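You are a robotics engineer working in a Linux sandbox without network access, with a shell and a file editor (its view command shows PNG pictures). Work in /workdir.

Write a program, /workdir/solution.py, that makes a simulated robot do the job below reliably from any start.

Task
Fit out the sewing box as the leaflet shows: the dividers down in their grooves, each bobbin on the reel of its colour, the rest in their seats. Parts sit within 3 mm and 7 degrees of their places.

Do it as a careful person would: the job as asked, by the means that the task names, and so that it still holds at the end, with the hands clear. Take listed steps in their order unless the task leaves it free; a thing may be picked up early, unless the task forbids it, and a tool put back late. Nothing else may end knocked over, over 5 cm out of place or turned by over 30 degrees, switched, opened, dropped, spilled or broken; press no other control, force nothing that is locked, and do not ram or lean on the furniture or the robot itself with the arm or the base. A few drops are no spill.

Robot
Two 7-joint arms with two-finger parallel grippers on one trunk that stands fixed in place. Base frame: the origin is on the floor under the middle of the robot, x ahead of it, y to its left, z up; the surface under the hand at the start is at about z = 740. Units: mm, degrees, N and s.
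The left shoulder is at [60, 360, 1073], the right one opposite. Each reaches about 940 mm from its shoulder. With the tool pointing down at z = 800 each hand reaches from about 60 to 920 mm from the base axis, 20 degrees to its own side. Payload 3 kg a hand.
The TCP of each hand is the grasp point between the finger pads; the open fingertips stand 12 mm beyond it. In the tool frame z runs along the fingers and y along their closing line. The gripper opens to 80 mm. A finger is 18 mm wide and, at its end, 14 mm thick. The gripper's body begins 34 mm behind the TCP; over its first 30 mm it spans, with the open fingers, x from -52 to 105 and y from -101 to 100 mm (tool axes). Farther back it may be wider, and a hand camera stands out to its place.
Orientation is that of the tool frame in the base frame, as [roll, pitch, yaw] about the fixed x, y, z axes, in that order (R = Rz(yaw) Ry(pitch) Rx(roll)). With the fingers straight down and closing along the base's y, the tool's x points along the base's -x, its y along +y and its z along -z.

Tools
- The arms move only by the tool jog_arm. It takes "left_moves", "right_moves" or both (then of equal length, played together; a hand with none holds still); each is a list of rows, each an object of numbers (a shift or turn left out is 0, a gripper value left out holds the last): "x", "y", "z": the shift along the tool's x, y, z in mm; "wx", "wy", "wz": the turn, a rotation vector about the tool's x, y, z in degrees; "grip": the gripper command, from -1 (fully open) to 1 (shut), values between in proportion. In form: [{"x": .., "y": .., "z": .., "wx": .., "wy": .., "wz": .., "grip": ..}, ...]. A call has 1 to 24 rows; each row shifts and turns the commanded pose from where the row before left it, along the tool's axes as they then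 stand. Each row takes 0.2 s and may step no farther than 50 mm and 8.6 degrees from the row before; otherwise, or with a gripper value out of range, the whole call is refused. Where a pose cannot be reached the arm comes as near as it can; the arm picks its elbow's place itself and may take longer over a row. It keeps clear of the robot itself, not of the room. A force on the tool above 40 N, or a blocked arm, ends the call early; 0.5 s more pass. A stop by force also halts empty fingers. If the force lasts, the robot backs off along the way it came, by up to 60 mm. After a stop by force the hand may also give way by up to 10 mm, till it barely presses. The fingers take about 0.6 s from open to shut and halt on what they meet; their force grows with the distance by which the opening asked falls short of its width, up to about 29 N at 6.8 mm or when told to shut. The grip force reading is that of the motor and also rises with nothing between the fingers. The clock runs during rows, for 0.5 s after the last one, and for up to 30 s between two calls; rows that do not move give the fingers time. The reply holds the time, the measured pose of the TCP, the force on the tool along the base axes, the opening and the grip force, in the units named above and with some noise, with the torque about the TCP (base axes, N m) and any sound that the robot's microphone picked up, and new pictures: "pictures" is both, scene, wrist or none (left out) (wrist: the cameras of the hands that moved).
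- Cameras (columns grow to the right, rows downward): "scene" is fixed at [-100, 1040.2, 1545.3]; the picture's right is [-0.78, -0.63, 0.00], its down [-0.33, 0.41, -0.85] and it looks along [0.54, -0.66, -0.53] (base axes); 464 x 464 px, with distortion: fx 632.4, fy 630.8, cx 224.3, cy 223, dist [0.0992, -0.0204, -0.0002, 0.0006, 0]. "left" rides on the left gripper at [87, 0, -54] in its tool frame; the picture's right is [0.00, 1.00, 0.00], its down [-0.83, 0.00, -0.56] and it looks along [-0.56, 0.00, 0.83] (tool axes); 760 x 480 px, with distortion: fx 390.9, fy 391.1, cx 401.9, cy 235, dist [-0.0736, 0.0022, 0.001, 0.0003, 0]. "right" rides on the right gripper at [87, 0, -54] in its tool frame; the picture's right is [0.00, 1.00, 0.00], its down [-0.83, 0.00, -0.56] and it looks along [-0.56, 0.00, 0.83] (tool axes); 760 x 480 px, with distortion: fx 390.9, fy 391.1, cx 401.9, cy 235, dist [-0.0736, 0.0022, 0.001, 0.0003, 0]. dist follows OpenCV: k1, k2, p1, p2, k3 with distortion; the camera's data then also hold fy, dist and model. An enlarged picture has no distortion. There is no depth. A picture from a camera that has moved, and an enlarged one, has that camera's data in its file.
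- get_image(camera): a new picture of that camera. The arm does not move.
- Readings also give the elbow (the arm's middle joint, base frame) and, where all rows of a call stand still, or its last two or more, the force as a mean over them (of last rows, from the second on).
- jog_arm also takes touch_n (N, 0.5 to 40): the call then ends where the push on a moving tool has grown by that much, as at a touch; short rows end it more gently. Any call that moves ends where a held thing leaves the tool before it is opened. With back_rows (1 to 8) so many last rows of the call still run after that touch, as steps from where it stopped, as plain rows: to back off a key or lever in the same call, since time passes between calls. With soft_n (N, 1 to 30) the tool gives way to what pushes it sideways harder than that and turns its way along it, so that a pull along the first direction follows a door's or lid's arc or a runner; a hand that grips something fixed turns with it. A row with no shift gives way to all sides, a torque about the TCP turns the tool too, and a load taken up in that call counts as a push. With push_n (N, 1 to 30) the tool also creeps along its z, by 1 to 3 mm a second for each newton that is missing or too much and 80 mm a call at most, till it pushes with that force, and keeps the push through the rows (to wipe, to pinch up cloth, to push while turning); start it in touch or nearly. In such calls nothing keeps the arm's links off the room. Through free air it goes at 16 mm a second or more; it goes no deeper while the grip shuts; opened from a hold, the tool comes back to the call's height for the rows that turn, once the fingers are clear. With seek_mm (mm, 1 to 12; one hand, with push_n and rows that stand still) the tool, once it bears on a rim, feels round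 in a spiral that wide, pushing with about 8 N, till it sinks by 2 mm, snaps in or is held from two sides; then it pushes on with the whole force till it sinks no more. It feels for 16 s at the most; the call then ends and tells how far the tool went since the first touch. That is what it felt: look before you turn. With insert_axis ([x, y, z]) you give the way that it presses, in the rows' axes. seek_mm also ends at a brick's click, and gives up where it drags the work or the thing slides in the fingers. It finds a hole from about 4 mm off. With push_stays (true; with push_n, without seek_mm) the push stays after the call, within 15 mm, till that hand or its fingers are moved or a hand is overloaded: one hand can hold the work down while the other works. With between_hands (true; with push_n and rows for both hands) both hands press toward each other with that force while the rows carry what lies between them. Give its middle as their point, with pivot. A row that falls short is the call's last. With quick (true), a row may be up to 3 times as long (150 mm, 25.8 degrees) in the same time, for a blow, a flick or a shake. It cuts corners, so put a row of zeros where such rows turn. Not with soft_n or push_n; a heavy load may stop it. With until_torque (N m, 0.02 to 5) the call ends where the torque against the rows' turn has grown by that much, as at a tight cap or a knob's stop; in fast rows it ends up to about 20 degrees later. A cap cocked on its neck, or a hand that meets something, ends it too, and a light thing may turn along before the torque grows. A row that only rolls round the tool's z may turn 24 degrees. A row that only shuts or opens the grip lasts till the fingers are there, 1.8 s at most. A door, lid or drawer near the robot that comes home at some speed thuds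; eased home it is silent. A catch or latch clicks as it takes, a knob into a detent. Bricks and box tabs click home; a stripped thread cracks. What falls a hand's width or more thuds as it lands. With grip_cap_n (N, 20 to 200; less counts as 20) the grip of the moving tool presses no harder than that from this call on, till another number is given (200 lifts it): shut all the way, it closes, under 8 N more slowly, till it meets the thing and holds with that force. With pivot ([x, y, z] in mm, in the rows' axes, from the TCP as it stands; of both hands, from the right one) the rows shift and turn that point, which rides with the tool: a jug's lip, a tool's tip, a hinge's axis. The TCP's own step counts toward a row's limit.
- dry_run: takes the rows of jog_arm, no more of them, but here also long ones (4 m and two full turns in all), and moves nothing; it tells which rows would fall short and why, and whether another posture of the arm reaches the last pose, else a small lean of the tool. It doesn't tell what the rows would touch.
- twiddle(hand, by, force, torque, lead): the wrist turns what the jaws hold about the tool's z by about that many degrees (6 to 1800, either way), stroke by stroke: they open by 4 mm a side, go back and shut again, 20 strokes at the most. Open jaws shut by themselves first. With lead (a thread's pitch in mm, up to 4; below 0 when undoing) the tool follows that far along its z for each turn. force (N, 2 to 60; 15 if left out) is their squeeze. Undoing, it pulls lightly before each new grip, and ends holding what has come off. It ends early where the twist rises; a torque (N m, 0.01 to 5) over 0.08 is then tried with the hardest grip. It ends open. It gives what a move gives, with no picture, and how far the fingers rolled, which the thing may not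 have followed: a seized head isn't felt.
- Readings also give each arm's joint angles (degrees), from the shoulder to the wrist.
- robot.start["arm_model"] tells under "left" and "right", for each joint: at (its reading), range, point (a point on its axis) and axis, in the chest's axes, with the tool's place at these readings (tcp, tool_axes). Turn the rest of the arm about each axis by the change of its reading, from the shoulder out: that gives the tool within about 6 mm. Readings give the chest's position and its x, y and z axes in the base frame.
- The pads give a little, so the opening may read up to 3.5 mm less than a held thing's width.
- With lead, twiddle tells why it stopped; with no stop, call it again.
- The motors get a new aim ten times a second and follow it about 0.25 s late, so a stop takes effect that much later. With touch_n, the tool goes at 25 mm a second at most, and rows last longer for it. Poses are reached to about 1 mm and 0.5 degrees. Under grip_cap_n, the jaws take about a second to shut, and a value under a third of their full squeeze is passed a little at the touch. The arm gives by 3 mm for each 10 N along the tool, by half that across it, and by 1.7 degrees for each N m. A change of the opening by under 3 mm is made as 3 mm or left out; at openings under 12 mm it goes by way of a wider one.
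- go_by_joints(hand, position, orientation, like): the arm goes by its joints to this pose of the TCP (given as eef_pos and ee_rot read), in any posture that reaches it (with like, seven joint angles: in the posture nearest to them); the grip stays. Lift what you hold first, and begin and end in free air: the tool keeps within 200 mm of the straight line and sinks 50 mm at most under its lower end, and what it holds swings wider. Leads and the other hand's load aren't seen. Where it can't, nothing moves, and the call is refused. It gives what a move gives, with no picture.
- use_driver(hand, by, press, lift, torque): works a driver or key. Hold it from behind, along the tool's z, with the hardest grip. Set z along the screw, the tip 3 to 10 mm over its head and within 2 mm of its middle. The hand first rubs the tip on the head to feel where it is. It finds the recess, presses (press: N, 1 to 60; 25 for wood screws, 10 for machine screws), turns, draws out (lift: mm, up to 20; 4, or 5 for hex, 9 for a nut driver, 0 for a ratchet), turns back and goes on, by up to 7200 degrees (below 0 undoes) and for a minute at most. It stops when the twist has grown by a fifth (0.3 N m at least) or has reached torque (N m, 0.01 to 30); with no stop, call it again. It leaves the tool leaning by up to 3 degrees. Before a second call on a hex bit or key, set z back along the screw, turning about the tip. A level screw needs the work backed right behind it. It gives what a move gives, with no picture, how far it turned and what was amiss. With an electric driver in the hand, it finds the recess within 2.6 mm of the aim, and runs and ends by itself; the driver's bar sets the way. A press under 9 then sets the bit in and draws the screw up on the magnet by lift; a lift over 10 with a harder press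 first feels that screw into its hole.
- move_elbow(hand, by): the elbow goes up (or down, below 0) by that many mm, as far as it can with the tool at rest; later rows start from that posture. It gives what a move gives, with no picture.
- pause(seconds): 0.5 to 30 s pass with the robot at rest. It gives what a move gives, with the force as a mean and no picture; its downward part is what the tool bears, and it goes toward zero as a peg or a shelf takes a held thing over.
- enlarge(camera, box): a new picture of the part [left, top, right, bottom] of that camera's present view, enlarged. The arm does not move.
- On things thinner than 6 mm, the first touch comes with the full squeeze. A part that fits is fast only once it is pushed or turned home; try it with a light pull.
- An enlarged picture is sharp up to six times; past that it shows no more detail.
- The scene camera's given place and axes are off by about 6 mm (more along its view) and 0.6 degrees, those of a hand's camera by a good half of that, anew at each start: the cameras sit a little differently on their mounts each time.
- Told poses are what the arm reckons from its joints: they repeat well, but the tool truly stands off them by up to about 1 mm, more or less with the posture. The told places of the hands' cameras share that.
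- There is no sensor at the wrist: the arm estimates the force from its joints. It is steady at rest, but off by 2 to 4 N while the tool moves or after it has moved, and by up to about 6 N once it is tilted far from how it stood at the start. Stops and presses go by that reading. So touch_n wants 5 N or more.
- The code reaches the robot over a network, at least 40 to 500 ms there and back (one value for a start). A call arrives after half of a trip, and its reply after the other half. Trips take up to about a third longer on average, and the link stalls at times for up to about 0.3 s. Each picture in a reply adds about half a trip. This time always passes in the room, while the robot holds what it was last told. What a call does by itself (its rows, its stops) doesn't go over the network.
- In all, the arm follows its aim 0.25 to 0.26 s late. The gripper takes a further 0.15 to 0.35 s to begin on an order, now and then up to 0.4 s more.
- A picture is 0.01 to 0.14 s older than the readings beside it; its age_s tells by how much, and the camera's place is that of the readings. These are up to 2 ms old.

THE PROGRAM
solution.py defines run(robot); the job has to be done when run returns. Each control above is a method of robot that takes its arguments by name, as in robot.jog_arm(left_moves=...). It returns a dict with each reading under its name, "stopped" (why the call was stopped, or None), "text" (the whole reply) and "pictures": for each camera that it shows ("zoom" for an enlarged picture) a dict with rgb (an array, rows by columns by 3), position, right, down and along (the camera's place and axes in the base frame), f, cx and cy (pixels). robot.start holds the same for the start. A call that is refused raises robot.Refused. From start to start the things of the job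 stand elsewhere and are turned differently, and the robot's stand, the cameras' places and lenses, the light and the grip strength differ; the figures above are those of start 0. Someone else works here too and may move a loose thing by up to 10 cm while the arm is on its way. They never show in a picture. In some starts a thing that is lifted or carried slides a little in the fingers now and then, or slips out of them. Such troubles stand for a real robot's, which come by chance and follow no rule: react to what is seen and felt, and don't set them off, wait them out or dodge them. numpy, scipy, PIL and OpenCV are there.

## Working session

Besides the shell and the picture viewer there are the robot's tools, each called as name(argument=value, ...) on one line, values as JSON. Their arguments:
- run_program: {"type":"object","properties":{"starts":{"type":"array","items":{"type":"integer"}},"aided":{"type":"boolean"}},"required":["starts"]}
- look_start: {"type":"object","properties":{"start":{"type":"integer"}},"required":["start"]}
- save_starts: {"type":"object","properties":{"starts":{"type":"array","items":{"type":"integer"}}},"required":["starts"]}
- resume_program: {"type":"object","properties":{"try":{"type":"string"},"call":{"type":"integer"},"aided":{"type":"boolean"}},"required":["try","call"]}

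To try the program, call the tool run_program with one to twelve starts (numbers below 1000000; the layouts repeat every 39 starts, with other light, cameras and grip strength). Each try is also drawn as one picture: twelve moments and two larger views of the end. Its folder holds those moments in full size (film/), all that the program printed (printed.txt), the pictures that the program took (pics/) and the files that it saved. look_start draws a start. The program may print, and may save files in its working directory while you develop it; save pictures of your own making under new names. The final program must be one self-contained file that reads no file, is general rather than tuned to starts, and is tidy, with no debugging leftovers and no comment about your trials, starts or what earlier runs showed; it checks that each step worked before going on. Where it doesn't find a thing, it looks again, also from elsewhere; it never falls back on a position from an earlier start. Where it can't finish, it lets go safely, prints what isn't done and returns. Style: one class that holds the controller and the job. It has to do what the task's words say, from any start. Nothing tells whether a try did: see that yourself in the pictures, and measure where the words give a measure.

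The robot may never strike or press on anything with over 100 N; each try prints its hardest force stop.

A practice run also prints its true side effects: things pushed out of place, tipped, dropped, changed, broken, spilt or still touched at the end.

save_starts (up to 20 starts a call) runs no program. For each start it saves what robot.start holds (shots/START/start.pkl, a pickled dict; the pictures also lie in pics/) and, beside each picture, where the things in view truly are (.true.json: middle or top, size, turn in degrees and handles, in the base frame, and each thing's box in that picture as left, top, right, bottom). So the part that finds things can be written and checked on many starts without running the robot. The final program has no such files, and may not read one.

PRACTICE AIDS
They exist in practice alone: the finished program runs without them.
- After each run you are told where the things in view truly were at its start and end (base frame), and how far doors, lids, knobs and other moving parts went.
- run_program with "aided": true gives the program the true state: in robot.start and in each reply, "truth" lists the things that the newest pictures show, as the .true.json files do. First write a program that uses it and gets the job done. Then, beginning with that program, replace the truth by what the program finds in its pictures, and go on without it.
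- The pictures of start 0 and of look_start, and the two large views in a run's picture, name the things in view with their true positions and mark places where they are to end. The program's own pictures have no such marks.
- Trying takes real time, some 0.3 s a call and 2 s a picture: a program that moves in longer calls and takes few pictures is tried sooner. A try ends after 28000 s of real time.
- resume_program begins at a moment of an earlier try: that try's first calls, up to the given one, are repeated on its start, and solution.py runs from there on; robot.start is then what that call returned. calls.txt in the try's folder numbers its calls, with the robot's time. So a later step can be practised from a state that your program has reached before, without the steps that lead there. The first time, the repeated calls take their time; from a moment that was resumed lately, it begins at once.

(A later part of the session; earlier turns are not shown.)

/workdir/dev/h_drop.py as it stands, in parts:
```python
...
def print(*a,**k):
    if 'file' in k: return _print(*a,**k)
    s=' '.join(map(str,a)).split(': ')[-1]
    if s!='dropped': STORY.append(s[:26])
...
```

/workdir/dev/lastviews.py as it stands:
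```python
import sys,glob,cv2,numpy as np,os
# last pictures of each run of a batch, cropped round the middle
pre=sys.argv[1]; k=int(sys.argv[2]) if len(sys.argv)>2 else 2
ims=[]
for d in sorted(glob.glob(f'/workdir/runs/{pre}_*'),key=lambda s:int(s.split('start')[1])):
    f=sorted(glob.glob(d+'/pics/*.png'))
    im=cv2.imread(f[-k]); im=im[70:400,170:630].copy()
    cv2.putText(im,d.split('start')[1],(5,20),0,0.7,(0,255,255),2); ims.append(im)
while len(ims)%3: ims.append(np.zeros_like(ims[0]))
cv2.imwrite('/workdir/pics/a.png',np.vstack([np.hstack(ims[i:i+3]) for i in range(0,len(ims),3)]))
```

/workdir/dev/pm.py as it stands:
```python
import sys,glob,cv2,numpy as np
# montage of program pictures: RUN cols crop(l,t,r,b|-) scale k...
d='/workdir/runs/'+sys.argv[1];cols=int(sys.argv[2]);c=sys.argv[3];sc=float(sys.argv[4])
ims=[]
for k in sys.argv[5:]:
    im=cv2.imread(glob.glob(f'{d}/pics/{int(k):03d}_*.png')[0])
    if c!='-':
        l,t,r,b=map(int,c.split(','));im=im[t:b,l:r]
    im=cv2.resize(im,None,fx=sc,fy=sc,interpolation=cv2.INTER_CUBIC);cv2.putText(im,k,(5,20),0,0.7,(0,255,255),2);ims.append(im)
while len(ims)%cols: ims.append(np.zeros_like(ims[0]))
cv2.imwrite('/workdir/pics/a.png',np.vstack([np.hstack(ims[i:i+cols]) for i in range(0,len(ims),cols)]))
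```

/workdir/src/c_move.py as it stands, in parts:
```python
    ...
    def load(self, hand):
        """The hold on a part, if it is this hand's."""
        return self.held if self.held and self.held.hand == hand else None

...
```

run_program(starts=[6007,6010,6013,6016,6019,6022,6025,6028,6031,6034,6037,6044])

```text
start 6007: the program ran to its end; ended at 645 s after 241 calls; force stops 0; side effects: none; picture: runs/064_start6007/film.png
truly, at the start (base frame, mm): sewing box middle [481.0, 147.0, 774.0], turned 135.0 degrees; long divider middle [642.0, 419.0, 759.0], turned 17.0 degrees; short divider middle [653.0, 385.0, 759.0], turned 17.0 degrees; short divider middle [663.0, 350.0, 759.0], turned 17.0 degrees; red cotton reel middle [779.0, -217.0, 760.0], turned 47.0 degrees; red bobbin middle [732.0, 7.0, 746.0], turned 70.0 degrees; yellow cotton reel middle [591.0, -44.0, 760.0], turned 90.0 degrees; yellow bobbin middle [567.0, -100.0, 746.0], turned -61.0 degrees; green cotton reel middle [563.0, -277.0, 760.0], turned 117.0 degrees; green bobbin middle [347.0, -47.0, 746.0], turned 34.0 degrees; blue cotton reel middle [714.0, 205.0, 760.0], turned -114.0 degrees; blue bobbin middle [691.0, -4.0, 746.0], turned 17.0 degrees; purple cotton reel middle [625.0, -184.0, 760.0], turned -22.0 degrees; purple bobbin middle [710.0, 79.0, 746.0], turned 58.0 degrees; needle tube middle [545.0, -53.0, 772.0], turned 46.0 degrees; round tape measure middle [485.0, -226.0, 750.0], turned -85.0 degrees
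truly, at the end (base frame, mm): sewing box middle [480.0, 146.0, 774.0], turned 135.0 degrees; long divider middle [480.0, 146.0, 765.0], turned -45.0 degrees; short divider middle [512.0, 115.0, 765.0], turned -135.0 degrees; short divider middle [448.0, 178.0, 765.0], turned -135.0 degrees; red cotton reel middle [529.0, 41.0, 772.0], turned 2.0 degrees; red bobbin middle [530.0, 40.0, 798.0], turned 71.0 degrees; yellow cotton reel middle [500.0, 69.0, 772.0], turned 44.0 degrees; yellow bobbin middle [500.0, 69.0, 798.0], turned -1.0 degrees; green cotton reel middle [466.0, 103.0, 772.0], turned -133.0 degrees; green bobbin middle [467.0, 103.0, 798.0], turned 39.0 degrees; blue cotton reel middle [404.0, 165.0, 772.0], turned -134.0 degrees; blue bobbin middle [404.0, 166.0, 798.0], turned 47.0 degrees; purple cotton reel middle [374.0, 194.0, 772.0], turned 78.0 degrees; purple bobbin middle [375.0, 193.0, 798.0], turned 53.0 degrees; needle tube middle [436.0, 132.0, 784.0], turned 96.0 degrees; round tape measure middle [570.0, 112.0, 762.0], turned 85.0 degrees
The box is fitted out.

start 6010: the program ran to its end; ended at 704 s after 250 calls; force stops 0; side effects: none; picture: runs/064_start6010/film.png
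truly, at the start (base frame, mm): sewing box middle [647.0, 210.0, 774.0], turned 3.0 degrees; long divider middle [591.0, 439.0, 759.0], turned 16.0 degrees; short divider middle [600.0, 404.0, 759.0], turned 16.0 degrees; short divider middle [610.0, 370.0, 759.0], turned 16.0 degrees; red cotton reel middle [624.0, 71.0, 760.0], turned 63.0 degrees; red bobbin middle [715.0, 38.0, 746.0], turned 110.0 degrees; yellow cotton reel middle [808.0, -153.0, 760.0], turned 20.0 degrees; yellow bobbin middle [700.0, -47.0, 746.0], turned -36.0 degrees; green cotton reel middle [415.0, -115.0, 760.0], turned 44.0 degrees; green bobbin middle [747.0, -60.0, 746.0], turned -62.0 degrees; blue cotton reel middle [789.0, 10.0, 760.0], turned 28.0 degrees; blue bobbin middle [666.0, 0.0, 746.0], turned -51.0 degrees; purple cotton reel middle [773.0, 80.0, 760.0], turned 67.0 degrees; purple bobbin middle [651.0, -354.0, 746.0], turned 139.0 degrees; needle tube middle [673.0, -99.0, 772.0], turned 14.0 degrees; round tape measure middle [549.0, -152.0, 750.0], turned -129.0 degrees
truly, at the end (base frame, mm): sewing box middle [645.0, 211.0, 774.0], turned 4.0 degrees; long divider middle [645.0, 212.0, 765.0], turned 4.0 degrees; short divider middle [600.0, 209.0, 765.0], turned -86.0 degrees; short divider middle [689.0, 215.0, 765.0], turned -86.0 degrees; red cotton reel middle [533.0, 244.0, 772.0], turned 78.0 degrees; red bobbin middle [534.0, 243.0, 798.0], turned 126.0 degrees; yellow cotton reel middle [575.0, 246.0, 772.0], turned 26.0 degrees; yellow bobbin middle [574.0, 247.0, 798.0], turned -11.0 degrees; green cotton reel middle [622.0, 250.0, 772.0], turned 90.0 degrees; green bobbin middle [621.0, 250.0, 798.0], turned 178.0 degrees; blue cotton reel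 middle [710.0, 256.0, 772.0], turned -152.0 degrees; blue bobbin middle [710.0, 256.0, 798.0], turned -26.0 degrees; purple cotton reel middle [750.0, 259.0, 772.0], turned 87.0 degrees; purple bobbin middle [751.0, 259.0, 798.0], turned -177.0 degrees; needle tube middle [663.0, 252.0, 784.0], turned 39.0 degrees; round tape measure middle [560.0, 167.0, 762.0], turned -99.0 degrees
The box is fitted out.

start 6013: the program ran to its end; ended at 875 s after 287 calls; force stops 0; side effects: none; picture: runs/064_start6013/film.png
truly, at the start (base frame, mm): sewing box middle [493.0, 118.0, 774.0], turned 174.0 degrees; long divider middle [563.0, 504.0, 759.0], turned 6.0 degrees; short divider middle [567.0, 468.0, 759.0], turned 6.0 degrees; short divider middle [571.0, 433.0, 759.0], turned 6.0 degrees; red cotton reel middle [774.0, -48.0, 760.0], turned -98.0 degrees; red bobbin middle [477.0, -62.0, 746.0], turned -111.0 degrees; yellow cotton reel middle [590.0, -169.0, 760.0], turned -171.0 degrees; yellow bobbin middle [693.0, 232.0, 746.0], turned 125.0 degrees; green cotton reel middle [504.0, 262.0, 760.0], turned 54.0 degrees; green bobbin middle [654.0, 330.0, 746.0], turned -167.0 degrees; blue cotton reel middle [735.0, -119.0, 760.0], turned -158.0 degrees; blue bobbin middle [730.0, 33.0, 746.0], turned 156.0 degrees; purple cotton reel middle [682.0, 182.0, 760.0], turned -129.0 degrees; purple bobbin middle [525.0, -98.0, 746.0], turned -130.0 degrees; needle tube middle [757.0, 98.0, 772.0], turned -141.0 degrees; round tape measure middle [592.0, -39.0, 750.0], turned 115.0 degrees
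truly, at the end (base frame, mm): sewing box middle [492.0, 117.0, 774.0], turned 175.0 degrees; long divider middle [492.0, 117.0, 765.0], turned -5.0 degrees; short divider middle [447.0, 121.0, 765.0], turned -95.0 degrees; short divider middle [537.0, 113.0, 765.0], turned -95.0 degrees; red cotton reel middle [598.0, 67.0, 772.0], turned -113.0 degrees; red bobbin middle [597.0, 66.0, 798.0], turned -16.0 degrees; yellow cotton reel middle [556.0, 70.0, 772.0], turned 169.0 degrees; yellow bobbin middle [557.0, 70.0, 798.0], turned 110.0 degrees; green cotton reel middle [509.0, 76.0, 772.0], turned 44.0 degrees; green bobbin middle [509.0, 76.0, 798.0], turned 168.0 degrees; blue cotton reel middle [421.0, 84.0, 772.0], turned -173.0 degrees; blue bobbin middle [421.0, 84.0, 798.0], turned -174.0 degrees; purple cotton reel middle [380.0, 88.0, 772.0], turned -134.0 degrees; purple bobbin middle [381.0, 88.0, 798.0], turned -100.0 degrees; needle tube middle [468.0, 80.0, 784.0], turned -161.0 degrees; round tape measure middle [583.0, 147.0, 762.0], turned -65.0 degrees
red bobbin: it slipped out of the fingers
pincushion: it is not where it was
The box is fitted out.

start 6016: the program ran to its end; ended at 802 s after 270 calls; force stops 0; side effects: none; picture: runs/064_start6016/film.png
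truly, at the start (base frame, mm): sewing box middle [608.0, 178.0, 774.0], turned -92.0 degrees; long divider middle [619.0, 450.0, 759.0], turned -14.0 degrees; short divider middle [610.0, 415.0, 759.0], turned -14.0 degrees; short divider middle [601.0, 380.0, 759.0], turned -14.0 degrees; red cotton reel middle [564.0, -5.0, 760.0], turned 34.0 degrees; red bobbin middle [715.0, -67.0, 746.0], turned 53.0 degrees; yellow cotton reel middle [671.0, -282.0, 760.0], turned -13.0 degrees; yellow bobbin middle [787.0, 42.0, 746.0], turned 145.0 degrees; green cotton reel middle [583.0, -232.0, 760.0], turned 96.0 degrees; green bobbin middle [734.0, 95.0, 746.0], turned 95.0 degrees; blue cotton reel middle [458.0, 209.0, 760.0], turned 108.0 degrees; blue bobbin middle [776.0, 235.0, 746.0], turned 14.0 degrees; purple cotton reel middle [527.0, -68.0, 760.0], turned 133.0 degrees; purple bobbin middle [796.0, -237.0, 746.0], turned 68.0 degrees; needle tube middle [659.0, -5.0, 772.0], turned 111.0 degrees; round tape measure middle [856.0, -178.0, 750.0], turned 53.0 degrees
truly, at the end (base frame, mm): sewing box middle [608.0, 178.0, 774.0], turned -92.0 degrees; long divider middle [608.0, 178.0, 765.0], turned -92.0 degrees; short divider middle [610.0, 223.0, 765.0], turned -2.0 degrees; short divider middle [607.0, 133.0, 765.0], turned -2.0 degrees; red cotton reel middle [652.0, 286.0, 772.0], turned 29.0 degrees; red bobbin middle [653.0, 286.0, 798.0], turned 69.0 degrees; yellow cotton reel middle [652.0, 245.0, 772.0], turned -60.0 degrees; yellow bobbin middle [651.0, 244.0, 798.0], turned -70.0 degrees; green cotton reel middle [649.0, 197.0, 772.0], turned -44.0 degrees; green bobbin middle [649.0, 197.0, 798.0], turned 109.0 degrees; blue cotton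 reel middle [646.0, 108.0, 772.0], turned 53.0 degrees; blue bobbin middle [646.0, 108.0, 798.0], turned -6.0 degrees; purple cotton reel middle [644.0, 69.0, 772.0], turned 173.0 degrees; purple bobbin middle [644.0, 68.0, 798.0], turned 98.0 degrees; needle tube middle [648.0, 156.0, 784.0], turned 126.0 degrees; round tape measure middle [572.0, 268.0, 762.0], turned 63.0 degrees
yellow reel: it is not where it was
The box is fitted out.

start 6019: the program ran to its end; ended at 2366 s after 566 calls; force stops 0; side effects: none; picture: runs/064_start6019/film.png
truly, at the start (base frame, mm): sewing box middle [598.0, 204.0, 774.0], turned -170.0 degrees; long divider middle [652.0, 492.0, 759.0], turned 5.0 degrees; short divider middle [655.0, 456.0, 759.0], turned 5.0 degrees; short divider middle [658.0, 420.0, 759.0], turned 5.0 degrees; red cotton reel middle [745.0, -107.0, 760.0], turned -108.0 degrees; red bobbin middle [578.0, 32.0, 746.0], turned -29.0 degrees; yellow cotton reel middle [357.0, -129.0, 760.0], turned -104.0 degrees; yellow bobbin middle [609.0, -15.0, 746.0], turned 69.0 degrees; green cotton reel middle [704.0, 45.0, 760.0], turned -53.0 degrees; green bobbin middle [347.0, -57.0, 746.0], turned 167.0 degrees; blue cotton reel middle [628.0, 38.0, 760.0], turned 146.0 degrees; blue bobbin middle [359.0, 98.0, 746.0], turned -54.0 degrees; purple cotton reel middle [735.0, -255.0, 760.0], turned -2.0 degrees; purple bobbin middle [647.0, -125.0, 746.0], turned -158.0 degrees; needle tube middle [833.0, -248.0, 772.0], turned 128.0 degrees; round tape measure middle [560.0, -74.0, 750.0], turned 99.0 degrees
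truly, at the end (base frame, mm): sewing box middle [598.0, 204.0, 774.0], turned -170.0 degrees; long divider middle [598.0, 205.0, 765.0], turned 10.0 degrees; short divider middle [554.0, 197.0, 765.0], turned -80.0 degrees; short divider middle [643.0, 213.0, 765.0], turned -80.0 degrees; red cotton reel middle [713.0, 184.0, 772.0], turned -77.0 degrees; red bobbin middle [713.0, 185.0, 798.0], turned 41.0 degrees; yellow cotton reel middle [673.0, 178.0, 772.0], turned 34.0 degrees; yellow bobbin middle [672.0, 177.0, 798.0], turned 85.0 degrees; green cotton reel middle [625.0, 168.0, 772.0], turned -33.0 degrees; green bobbin middle [625.0, 168.0, 798.0], turned 153.0 degrees; blue cotton reel middle [539.0, 153.0, 772.0], turned 171.0 degrees; blue bobbin middle [539.0, 153.0, 798.0], turned -38.0 degrees; purple cotton reel middle [498.0, 145.0, 772.0], turned -7.0 degrees; purple bobbin middle [499.0, 146.0, 798.0], turned -128.0 degrees; needle tube middle [585.0, 161.0, 784.0], turned 163.0 degrees; round tape measure middle [678.0, 258.0, 762.0], turned 19.0 degrees
second short divider: it slipped out of the fingers
red bobbin: it is not where it was
green bobbin: it slipped out of the fingers
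green bobbin: no hand can get at it
green bobbin: no hand can get at it
green bobbin: no hand can get at it
green bobbin: no hand can get at it
green bobbin: no hand can get at it
green bobbin: no hand can get at it
green bobbin: no hand can get at it
green bobbin: no hand can get at it
green bobbin: no hand can get at it
pincushion: it is not where it was
The box is fitted out.

start 6022: the program ran to its end; ended at 754 s after 258 calls; force stops 0; side effects: none; picture: runs/064_start6022/film.png
truly, at the start (base frame, mm): sewing box middle [571.0, 199.0, 774.0], turned -87.0 degrees; long divider middle [463.0, 495.0, 759.0], turned 31.0 degrees; short divider middle [481.0, 464.0, 759.0], turned 31.0 degrees; short divider middle [500.0, 433.0, 759.0], turned 31.0 degrees; red cotton reel middle [510.0, -36.0, 760.0], turned -71.0 degrees; red bobbin middle [405.0, 215.0, 746.0], turned 151.0 degrees; yellow cotton reel middle [452.0, -1.0, 760.0], turned -51.0 degrees; yellow bobbin middle [805.0, -230.0, 746.0], turned 150.0 degrees; green cotton reel middle [674.0, -32.0, 760.0], turned -14.0 degrees; green bobbin middle [860.0, -97.0, 746.0], turned 100.0 degrees; blue cotton reel middle [557.0, -103.0, 760.0], turned 38.0 degrees; blue bobbin middle [546.0, -151.0, 746.0], turned -96.0 degrees; purple cotton reel middle [612.0, -38.0, 760.0], turned 140.0 degrees; purple bobbin middle [726.0, 120.0, 746.0], turned -116.0 degrees; needle tube middle [671.0, -194.0, 772.0], turned 153.0 degrees; round tape measure middle [728.0, 174.0, 750.0], turned 84.0 degrees
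truly, at the end (base frame, mm): sewing box middle [572.0, 199.0, 774.0], turned -87.0 degrees; long divider middle [571.0, 199.0, 765.0], turned -87.0 degrees; short divider middle [574.0, 154.0, 765.0], turned 3.0 degrees; short divider middle [569.0, 244.0, 765.0], turned 3.0 degrees; red cotton reel middle [606.0, 310.0, 772.0], turned -68.0 degrees; red bobbin middle [607.0, 309.0, 798.0], turned 171.0 degrees; yellow cotton reel middle [608.0, 269.0, 772.0], turned -76.0 degrees; yellow bobbin middle [609.0, 269.0, 798.0], turned 155.0 degrees; green cotton reel middle [611.0, 220.0, 772.0], turned -44.0 degrees; green bobbin middle [611.0, 221.0, 798.0], turned -150.0 degrees; blue cotton reel middle [615.0, 133.0, 772.0], turned 93.0 degrees; blue bobbin middle [615.0, 134.0, 798.0], turned -86.0 degrees; purple cotton reel middle [617.0, 92.0, 772.0], turned -175.0 degrees; purple bobbin middle [617.0, 91.0, 798.0], turned -6.0 degrees; needle tube middle [613.0, 180.0, 784.0], turned -177.0 degrees; round tape measure middle [529.0, 285.0, 762.0], turned 73.0 degrees
red reel: the fingers did not get hold of it
The box is fitted out.

start 6025: the program ran to its end; ended at 765 s after 253 calls; force stops 0; side effects: none; picture: runs/064_start6025/film.png
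truly, at the start (base frame, mm): sewing box middle [666.0, 181.0, 774.0], turned 123.0 degrees; long divider middle [702.0, 455.0, 759.0], turned 4.0 degrees; short divider middle [705.0, 419.0, 759.0], turned 4.0 degrees; short divider middle [708.0, 383.0, 759.0], turned 4.0 degrees; red cotton reel middle [450.0, 37.0, 760.0], turned 172.0 degrees; red bobbin middle [783.0, -33.0, 746.0], turned -151.0 degrees; yellow cotton reel middle [718.0, -194.0, 760.0], turned 44.0 degrees; yellow bobbin middle [610.0, -293.0, 746.0], turned 11.0 degrees; green cotton reel middle [690.0, -70.0, 760.0], turned 105.0 degrees; green bobbin middle [550.0, -158.0, 746.0], turned 138.0 degrees; blue cotton reel middle [770.0, -85.0, 760.0], turned -174.0 degrees; blue bobbin middle [388.0, 22.0, 746.0], turned -146.0 degrees; purple cotton reel middle [840.0, -128.0, 760.0], turned -101.0 degrees; purple bobbin middle [491.0, -80.0, 746.0], turned 45.0 degrees; needle tube middle [863.0, -188.0, 772.0], turned 85.0 degrees; round tape measure middle [404.0, -108.0, 750.0], turned -25.0 degrees
truly, at the end (base frame, mm): sewing box middle [666.0, 180.0, 774.0], turned 123.0 degrees; long divider middle [667.0, 180.0, 765.0], turned -57.0 degrees; short divider middle [643.0, 218.0, 765.0], turned -147.0 degrees; short divider middle [691.0, 143.0, 765.0], turned -147.0 degrees; red cotton reel middle [691.0, 67.0, 772.0], turned 167.0 degrees; red bobbin middle [691.0, 67.0, 798.0], turned 114.0 degrees; yellow cotton reel middle [669.0, 102.0, 772.0], turned 140.0 degrees; yellow bobbin middle [670.0, 102.0, 798.0], turned 46.0 degrees; green cotton reel middle [644.0, 142.0, 772.0], turned -175.0 degrees; green bobbin middle [643.0, 143.0, 798.0], turned 159.0 degrees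; blue cotton reel middle [597.0, 216.0, 772.0], turned -89.0 degrees; blue bobbin middle [596.0, 216.0, 798.0], turned -116.0 degrees; purple cotton reel middle [573.0, 251.0, 772.0], turned 14.0 degrees; purple bobbin middle [574.0, 251.0, 798.0], turned 60.0 degrees; needle tube middle [621.0, 176.0, 784.0], turned -130.0 degrees; round tape measure middle [746.0, 127.0, 762.0], turned -155.0 degrees
The box is fitted out.

start 6028: the program ran to its end; ended at 685 s after 229 calls; force stops 0; side effects: none; picture: runs/064_start6028/film.png
truly, at the start (base frame, mm): sewing box middle [573.0, 141.0, 774.0], turned -90.0 degrees; long divider middle [583.0, 401.0, 759.0], turned 18.0 degrees; short divider middle [594.0, 367.0, 759.0], turned 18.0 degrees; short divider middle [605.0, 332.0, 759.0], turned 18.0 degrees; red cotton reel middle [517.0, -76.0, 760.0], turned 172.0 degrees; red bobbin middle [862.0, -250.0, 746.0], turned -137.0 degrees; yellow cotton reel middle [673.0, -181.0, 760.0], turned 15.0 degrees; yellow bobbin middle [754.0, -137.0, 746.0], turned -21.0 degrees; green cotton reel middle [763.0, 63.0, 760.0], turned -91.0 degrees; green bobbin middle [410.0, 185.0, 746.0], turned 116.0 degrees; blue cotton reel middle [756.0, 140.0, 760.0], turned -120.0 degrees; blue bobbin middle [791.0, -191.0, 746.0], turned 14.0 degrees; purple cotton reel middle [613.0, -43.0, 760.0], turned -74.0 degrees; purple bobbin middle [641.0, -104.0, 746.0], turned 90.0 degrees; needle tube middle [611.0, -139.0, 772.0], turned 3.0 degrees; round tape measure middle [611.0, -234.0, 750.0], turned -157.0 degrees
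truly, at the end (base frame, mm): sewing box middle [573.0, 141.0, 774.0], turned -90.0 degrees; long divider middle [573.0, 141.0, 765.0], turned -90.0 degrees; short divider middle [572.0, 186.0, 765.0], turned 0.0 degrees; short divider middle [573.0, 96.0, 765.0], turned -180.0 degrees; red cotton reel middle [613.0, 250.0, 772.0], turned 142.0 degrees; red bobbin middle [612.0, 250.0, 798.0], turned -111.0 degrees; yellow cotton reel middle [613.0, 210.0, 772.0], turned 70.0 degrees; yellow bobbin middle [613.0, 210.0, 798.0], turned 4.0 degrees; green cotton reel middle [613.0, 161.0, 772.0], turned -146.0 degrees; green bobbin middle [613.0, 161.0, 798.0], turned 126.0 degrees; blue cotton reel middle [614.0, 73.0, 772.0], turned -175.0 degrees; blue bobbin middle [613.0, 73.0, 798.0], turned 44.0 degrees; purple cotton reel middle [614.0, 33.0, 772.0], turned -29.0 degrees; purple bobbin middle [614.0, 33.0, 798.0], turned 121.0 degrees; needle tube middle [613.0, 121.0, 784.0], turned 23.0 degrees; round tape measure middle [534.0, 229.0, 762.0], turned 153.0 degrees
The box is fitted out.

start 6031: the program ran to its end; ended at 638 s after 246 calls; force stops 0; side effects: none; picture: runs/064_start6031/film.png
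truly, at the start (base frame, mm): sewing box middle [565.0, 236.0, 774.0], turned -83.0 degrees; long divider middle [555.0, 501.0, 759.0], turned -2.0 degrees; short divider middle [554.0, 465.0, 759.0], turned -2.0 degrees; short divider middle [553.0, 429.0, 759.0], turned -2.0 degrees; red cotton reel middle [444.0, 1.0, 760.0], turned -178.0 degrees; red bobbin middle [739.0, 198.0, 746.0], turned -123.0 degrees; yellow cotton reel middle [629.0, -44.0, 760.0], turned -2.0 degrees; yellow bobbin middle [682.0, -203.0, 746.0], turned 15.0 degrees; green cotton reel middle [460.0, -111.0, 760.0], turned -145.0 degrees; green bobbin middle [426.0, 243.0, 746.0], turned 138.0 degrees; blue cotton reel middle [363.0, -117.0, 760.0], turned 57.0 degrees; blue bobbin middle [683.0, -94.0, 746.0], turned 122.0 degrees; purple cotton reel middle [583.0, 53.0, 760.0], turned -56.0 degrees; purple bobbin middle [667.0, 41.0, 746.0], turned 118.0 degrees; needle tube middle [525.0, 3.0, 772.0], turned 75.0 degrees; round tape measure middle [840.0, -79.0, 750.0], turned 165.0 degrees
truly, at the end (base frame, mm): sewing box middle [566.0, 235.0, 774.0], turned -83.0 degrees; long divider middle [565.0, 235.0, 765.0], turned -83.0 degrees; short divider middle [571.0, 191.0, 765.0], turned 7.0 degrees; short divider middle [560.0, 279.0, 765.0], turned 7.0 degrees; red cotton reel middle [593.0, 348.0, 772.0], turned 157.0 degrees; red bobbin middle [593.0, 348.0, 798.0], turned -113.0 degrees; yellow cotton reel middle [598.0, 307.0, 772.0], turned -37.0 degrees; yellow bobbin middle [597.0, 307.0, 798.0], turned 59.0 degrees; green cotton reel middle [603.0, 259.0, 772.0], turned -155.0 degrees; green bobbin middle [603.0, 260.0, 798.0], turned 143.0 degrees; blue cotton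 reel middle [614.0, 172.0, 772.0], turned 102.0 degrees; blue bobbin middle [614.0, 172.0, 798.0], turned 137.0 degrees; purple cotton reel middle [619.0, 132.0, 772.0], turned -71.0 degrees; purple bobbin middle [618.0, 132.0, 798.0], turned 118.0 degrees; needle tube middle [608.0, 219.0, 784.0], turned 75.0 degrees; round tape measure middle [517.0, 318.0, 762.0], turned 140.0 degrees
The box is fitted out.

start 6034: the program ran to its end; ended at 601 s after 223 calls; force stops 0; side effects: none; picture: runs/064_start6034/film.png
truly, at the start (base frame, mm): sewing box middle [449.0, 120.0, 774.0], turned -7.0 degrees; long divider middle [579.0, 353.0, 759.0], turned -25.0 degrees; short divider middle [564.0, 320.0, 759.0], turned -25.0 degrees; short divider middle [548.0, 288.0, 759.0], turned -25.0 degrees; red cotton reel middle [687.0, -121.0, 760.0], turned 103.0 degrees; red bobbin middle [506.0, -193.0, 746.0], turned 143.0 degrees; yellow cotton reel middle [716.0, 106.0, 760.0], turned -51.0 degrees; yellow bobbin middle [586.0, -185.0, 746.0], turned 42.0 degrees; green cotton reel middle [513.0, -47.0, 760.0], turned -7.0 degrees; green bobbin middle [726.0, -259.0, 746.0], turned -92.0 degrees; blue cotton reel middle [842.0, -228.0, 760.0], turned 170.0 degrees; blue bobbin middle [337.0, -134.0, 746.0], turned 145.0 degrees; purple cotton reel middle [570.0, -59.0, 760.0], turned -139.0 degrees; purple bobbin middle [668.0, 225.0, 746.0], turned 127.0 degrees; needle tube middle [773.0, -126.0, 772.0], turned 80.0 degrees; round tape measure middle [656.0, 133.0, 750.0], turned 97.0 degrees
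truly, at the end (base frame, mm): sewing box middle [448.0, 120.0, 774.0], turned -6.0 degrees; long divider middle [448.0, 121.0, 765.0], turned -6.0 degrees; short divider middle [404.0, 126.0, 765.0], turned -96.0 degrees; short divider middle [493.0, 116.0, 765.0], turned -96.0 degrees; red cotton reel middle [344.0, 171.0, 772.0], turned 98.0 degrees; red bobbin middle [344.0, 172.0, 798.0], turned -177.0 degrees; yellow cotton reel middle [386.0, 167.0, 772.0], turned -46.0 degrees; yellow bobbin middle [385.0, 167.0, 798.0], turned 82.0 degrees; green cotton reel middle [433.0, 163.0, 772.0], turned -27.0 degrees; green bobbin middle [432.0, 163.0, 798.0], turned -43.0 degrees; blue cotton reel middle [520.0, 153.0, 772.0], turned 39.0 degrees; blue bobbin middle [521.0, 153.0, 798.0], turned 150.0 degrees; purple cotton reel middle [562.0, 148.0, 772.0], turned -163.0 degrees; purple bobbin middle [561.0, 148.0, 798.0], turned 122.0 degrees; needle tube middle [474.0, 158.0, 784.0], turned 110.0 degrees; round tape measure middle [358.0, 91.0, 762.0], turned 177.0 degrees
The box is fitted out.

start 6037: the program ran to its end; ended at 670 s after 230 calls; force stops 0; side effects: none; picture: runs/064_start6037/film.png
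truly, at the start (base frame, mm): sewing box middle [589.0, 199.0, 774.0], turned -52.0 degrees; long divider middle [660.0, 467.0, 759.0], turned 3.0 degrees; short divider middle [662.0, 431.0, 759.0], turned 3.0 degrees; short divider middle [664.0, 396.0, 759.0], turned 3.0 degrees; red cotton reel middle [620.0, -44.0, 760.0], turned 164.0 degrees; red bobbin middle [706.0, -58.0, 746.0], turned 130.0 degrees; yellow cotton reel middle [383.0, 36.0, 760.0], turned 19.0 degrees; yellow bobbin middle [800.0, 30.0, 746.0], turned 93.0 degrees; green cotton reel middle [498.0, -32.0, 760.0], turned 166.0 degrees; green bobbin middle [547.0, 3.0, 746.0], turned 153.0 degrees; blue cotton reel middle [575.0, -116.0, 760.0], turned 17.0 degrees; blue bobbin middle [532.0, -233.0, 746.0], turned -105.0 degrees; purple cotton reel middle [836.0, -81.0, 760.0], turned -75.0 degrees; purple bobbin middle [663.0, -146.0, 746.0], turned -157.0 degrees; needle tube middle [623.0, -97.0, 772.0], turned -40.0 degrees; round tape measure middle [736.0, -211.0, 750.0], turned -134.0 degrees
truly, at the end (base frame, mm): sewing box middle [589.0, 199.0, 774.0], turned -52.0 degrees; long divider middle [589.0, 198.0, 765.0], turned -52.0 degrees; short divider middle [560.0, 234.0, 765.0], turned 38.0 degrees; short divider middle [617.0, 164.0, 765.0], turned 38.0 degrees; red cotton reel middle [553.0, 310.0, 772.0], turned 159.0 degrees; red bobbin middle [553.0, 309.0, 798.0], turned 155.0 degrees; yellow cotton reel middle [578.0, 276.0, 772.0], turned 18.0 degrees; yellow bobbin middle [578.0, 277.0, 798.0], turned -122.0 degrees; green cotton reel middle [608.0, 239.0, 772.0], turned 176.0 degrees; green bobbin middle [608.0, 239.0, 798.0], turned 173.0 degrees; blue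 cotton reel middle [662.0, 169.0, 772.0], turned 13.0 degrees; blue bobbin middle [662.0, 169.0, 798.0], turned -71.0 degrees; purple cotton reel middle [688.0, 138.0, 772.0], turned -90.0 degrees; purple bobbin middle [688.0, 138.0, 798.0], turned -22.0 degrees; needle tube middle [633.0, 208.0, 784.0], turned -15.0 degrees; round tape measure middle [504.0, 244.0, 762.0], turned -145.0 degrees
The box is fitted out.

start 6044: the program ran to its end; ended at 771 s after 246 calls; force stops 0; side effects: none; picture: runs/064_start6044/film.png
truly, at the start (base frame, mm): sewing box middle [548.0, 141.0, 774.0], turned -144.0 degrees; long divider middle [570.0, 460.0, 759.0], turned -4.0 degrees; short divider middle [567.0, 424.0, 759.0], turned -4.0 degrees; short divider middle [565.0, 388.0, 759.0], turned -4.0 degrees; red cotton reel middle [853.0, -134.0, 760.0], turned -151.0 degrees; red bobbin middle [537.0, -90.0, 746.0], turned 83.0 degrees; yellow cotton reel middle [695.0, -294.0, 760.0], turned 156.0 degrees; yellow bobbin middle [613.0, -44.0, 746.0], turned -168.0 degrees; green cotton reel middle [753.0, -200.0, 760.0], turned 115.0 degrees; green bobbin middle [884.0, -189.0, 746.0], turned -155.0 degrees; blue cotton reel middle [752.0, -10.0, 760.0], turned 34.0 degrees; blue bobbin middle [739.0, -141.0, 746.0], turned 49.0 degrees; purple cotton reel middle [418.0, -77.0, 760.0], turned -19.0 degrees; purple bobbin middle [785.0, 189.0, 746.0], turned -91.0 degrees; needle tube middle [658.0, -59.0, 772.0], turned 153.0 degrees; round tape measure middle [580.0, -235.0, 750.0], turned 111.0 degrees
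truly, at the end (base frame, mm): sewing box middle [548.0, 140.0, 774.0], turned -144.0 degrees; long divider middle [548.0, 140.0, 765.0], turned 36.0 degrees; short divider middle [512.0, 114.0, 765.0], turned -54.0 degrees; short divider middle [584.0, 167.0, 765.0], turned -54.0 degrees; red cotton reel middle [661.0, 172.0, 772.0], turned -111.0 degrees; red bobbin middle [661.0, 171.0, 798.0], turned 61.0 degrees; yellow cotton reel middle [627.0, 148.0, 772.0], turned -169.0 degrees; yellow bobbin middle [627.0, 147.0, 798.0], turned 87.0 degrees; green cotton reel middle [588.0, 119.0, 772.0], turned 140.0 degrees; green bobbin middle [588.0, 119.0, 798.0], turned 66.0 degrees; blue cotton reel middle [517.0, 68.0, 772.0], turned 49.0 degrees; blue bobbin middle [517.0, 68.0, 798.0], turned 114.0 degrees; purple cotton reel middle [483.0, 45.0, 772.0], turned -9.0 degrees; purple bobbin middle [484.0, 44.0, 798.0], turned -121.0 degrees; needle tube middle [555.0, 95.0, 784.0], turned 168.0 degrees; round tape measure middle [597.0, 224.0, 762.0], turned 76.0 degrees
red bobbin: it is not where it was
The box is fitted out.
```

```bash
cd /workdir; python3 dev/lastviews.py 064; python3 - <<'E'
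import json,glob,os,numpy as np
fs=sorted(glob.glob('runs/064_start6019/pics/*.json'),key=lambda f:int(os.path.basename(f).split('_')[0]))
out=[]
for f in fs:
    k=int(os.path.basename(f).split('_')[0]);d=json.load(open(f))
    p,a=np.array(d['position']),np.array(d['along']);t=p+a*(750-p[2])/a[2]
    out.append(f"{k}{os.path.basename(f).split('_')[1][0]}({t[0]:.0f},{t[1]:.0f},{p[2]:.0f})")
print(len(out));print(' '.join(out[95:290]))
E
```

```text
262
298l(592,212,1072) 301r(526,-144,1060) 302r(523,-143,1059) 303r(519,-148,1060) 304r(524,-145,956) 305r(520,-143,956) 306r(517,-146,956) 309l(597,196,1072) 310l(589,201,1072) 311l(591,211,1072) 313r(524,-145,1060) 314r(520,-144,1060) 315r(517,-148,1060) 316r(527,-145,978) 317r(523,-144,978) 318r(520,-147,979) 331l(596,196,1071) 332l(589,203,1072) 333l(591,212,1072) 335r(528,-140,1060) 336r(524,-139,1060) 338r(520,-144,1060) 340r(527,-138,996) 341r(523,-137,996) 342r(521,-141,997) 347l(596,196,1072) 348l(589,202,1072) 349l(593,213,1072) 351r(531,-143,1060) 352r(526,-142,1060) 353r(522,-145,1060) 354r(528,-141,957) 355r(523,-139,957) 356r(521,-143,956) 359l(597,197,1071) 360l(589,203,1072) 361l(591,212,1073) 363r(528,-141,1059) 364r(522,-139,1059) 365r(519,-143,1060) 366r(530,-140,979) 367r(525,-139,978) 368r(523,-143,978) 373l(598,196,1072) 374l(590,202,1073) 375l(591,213,1072) 377r(531,-138,1059) 378r(526,-137,1059) 379r(523,-141,1060) 381r(531,-144,995) 382r(527,-142,997) 383r(525,-146,996) 389l(599,198,1073) 390l(591,203,1072) 391l(591,211,1072) 393r(526,-140,1060) 394r(522,-138,1061) 395r(520,-143,1060) 396r(527,-141,956) 397r(523,-139,956) 398r(520,-143,957) 407l(597,196,1072) 408l(588,201,1072) 409l(591,213,1074) 411r(531,-136,1059) 412r(527,-135,1060) 413r(522,-139,1060) 414r(528,-140,978) 415r(524,-139,978) 416r(521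,-142,978) 428l(598,197,1073) 429l(591,203,1072) 430l(593,211,1072) 432r(533,-141,1059) 433r(529,-139,1059) 434r(524,-144,1059) 436r(531,-139,996) 437r(525,-137,996) 438r(523,-141,996) 441l(598,196,1072) 442l(590,202,1072) 443l(592,212,1072) 445r(531,-139,1059) 446r(526,-137,1060) 447r(523,-141,1060) 448r(531,-140,956) 449r(526,-138,956) 450r(522,-142,956) 452l(598,197,1072) 454l(590,203,1072) 455l(592,213,1072) 457r(531,-137,1060) 458r(527,-136,1060) 459r(526,-140,1060) 460r(531,-141,978) 461r(526,-139,979) 462r(524,-143,978) 469l(598,195,1075) 471l(591,204,1072) 472l(593,213,1073) 474r(532,-139,1059) 475r(527,-137,1059) 476r(525,-142,1059) 478r(530,-139,996) 479r(527,-138,996) 480r(524,-141,997) 487l(597,195,1073) 488l(589,202,1072) 489l(592,211,1072) 491r(533,-135,1061) 492r(526,-134,1059) 494r(524,-139,1059) 496l(598,198,1030) 497l(590,204,1030) 498l(592,211,1030) 499l(439,185,1129) 500l(478,485,1129) 501l(727,485,1097) 502l(727,186,1097) 504r(477,-236,1136) 505r(447,4,1137) 506r(736,4,1104) 507r(736,-235,1104) 509l(625,163,1009) 510l(617,168,1009) 511l(619,177,1009) 512l(355,104,867) 517l(547,150,891) 522l(563,142,920) 524r(643,-127,869) 529r(504,154,891) 534r(517,167,920) 538r(730,-210,872) 543r(496,213,855) 547r(506,229,885) 548r(859,-244,915) 553r(592,168,890) 557r(606,182,920) 562l(525,-150,888) 565l(599,196,1073) 566l(591,201,1073) 567l(592,213,1073) 569r(526,-144,1061) 570r(520,-141,1060) 571r(517,-145,1059) 573r(597,-153,996) 574r(593,-154,996) 575r(591,-157,996) 589l(598,196,1073) 590l(591,202,1073) 591l(593,212,1072) 593r(663,-57,1061) 594r(660,-56,1060) 595r(657,-59,1061) 596r(665,-59,957) 597r(662,-57,956) 598r(658,-61,956) 601l(668,-66,888) 606l(581,251,860) 610l(603,234,900) 614l(558,-73,876) 615l(559,-69,876) 621l(687,277,849) 626l(673,253,889) 628l(598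,197,1054) 629l(590,202,1054) 630l(591,212,1055)
```

View /workdir/pics/a.png

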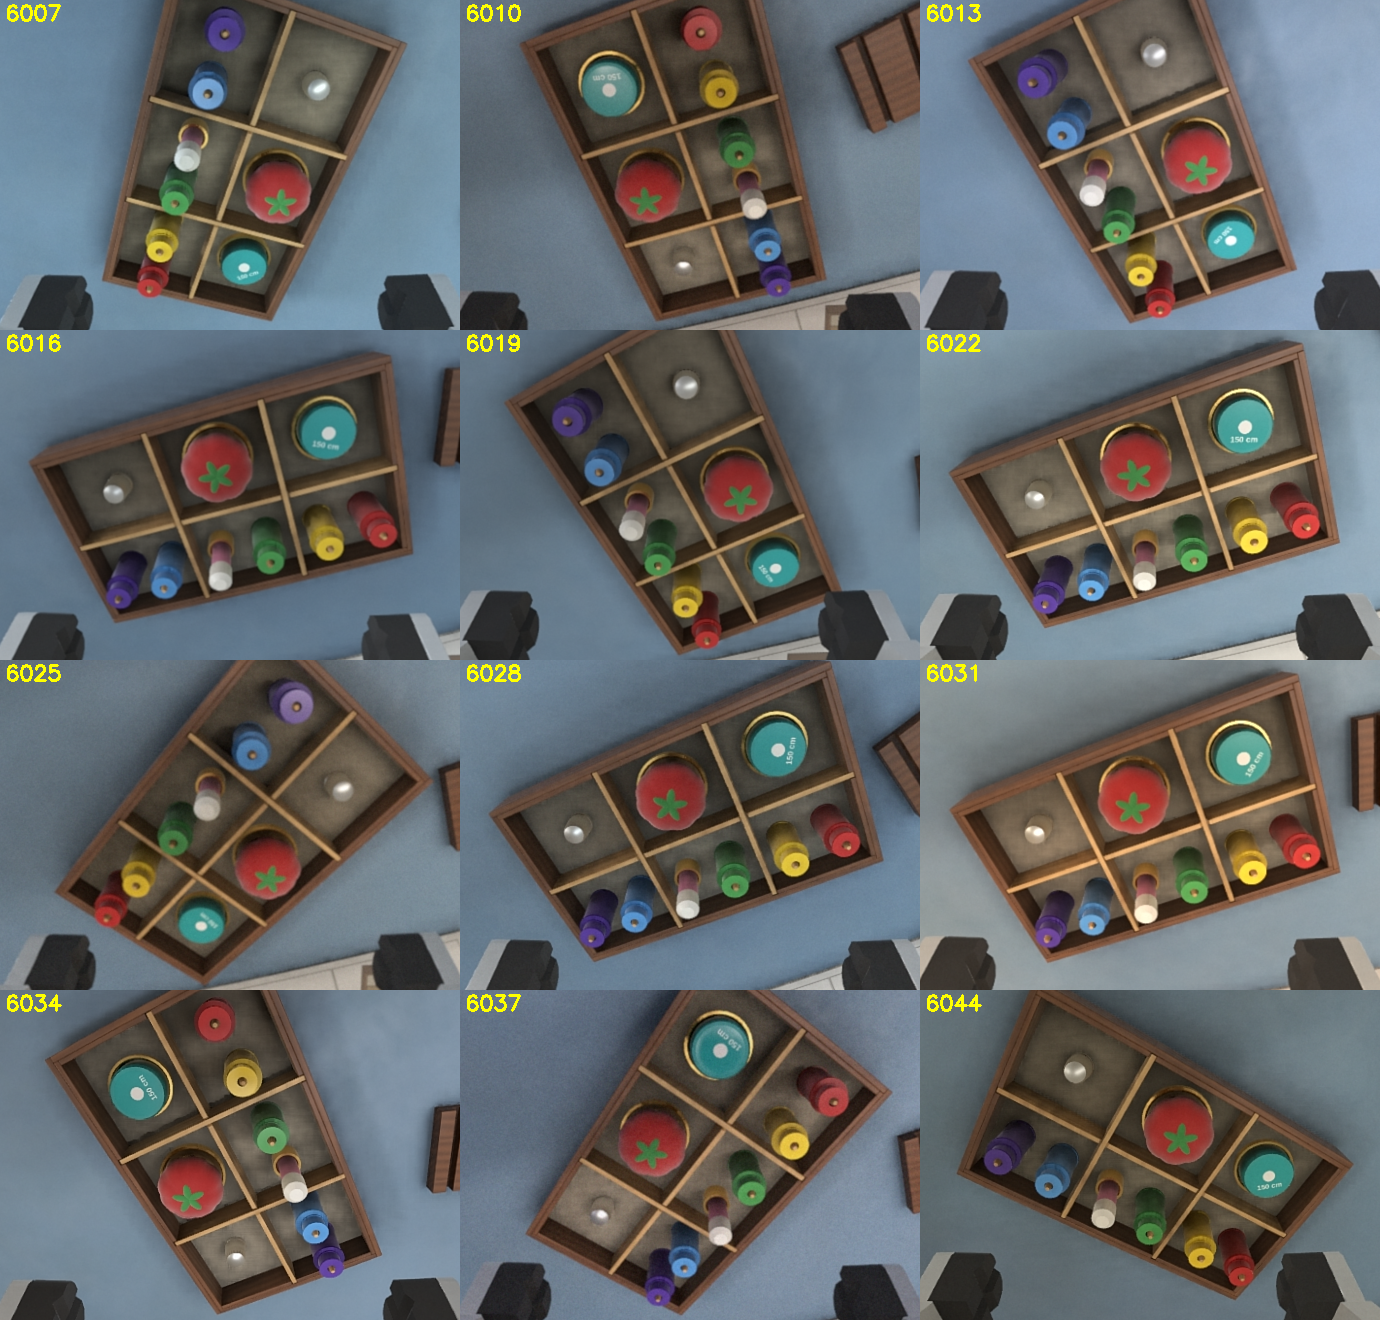

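```bash
cd /workdir; md5sum solution.py; ls; ls tries 2>/dev/null | tail -15; python3 dev/pm.py 064_start6019 4 270,130,530,340 1.5 305 317 341 461 494 510 562 574
```

```text
625e939a3f41ce6b4bb4c5b78b8e4bc2  solution.py
allt.pkl
dev
pics
runs
shots
solution.py
src
src_v1
src_v10
src_v11
src_v12
src_v13
src_v2
src_v3
src_v4
src_v5
src_v6
src_v7
src_v8
src_v9
start0
tab.py
```

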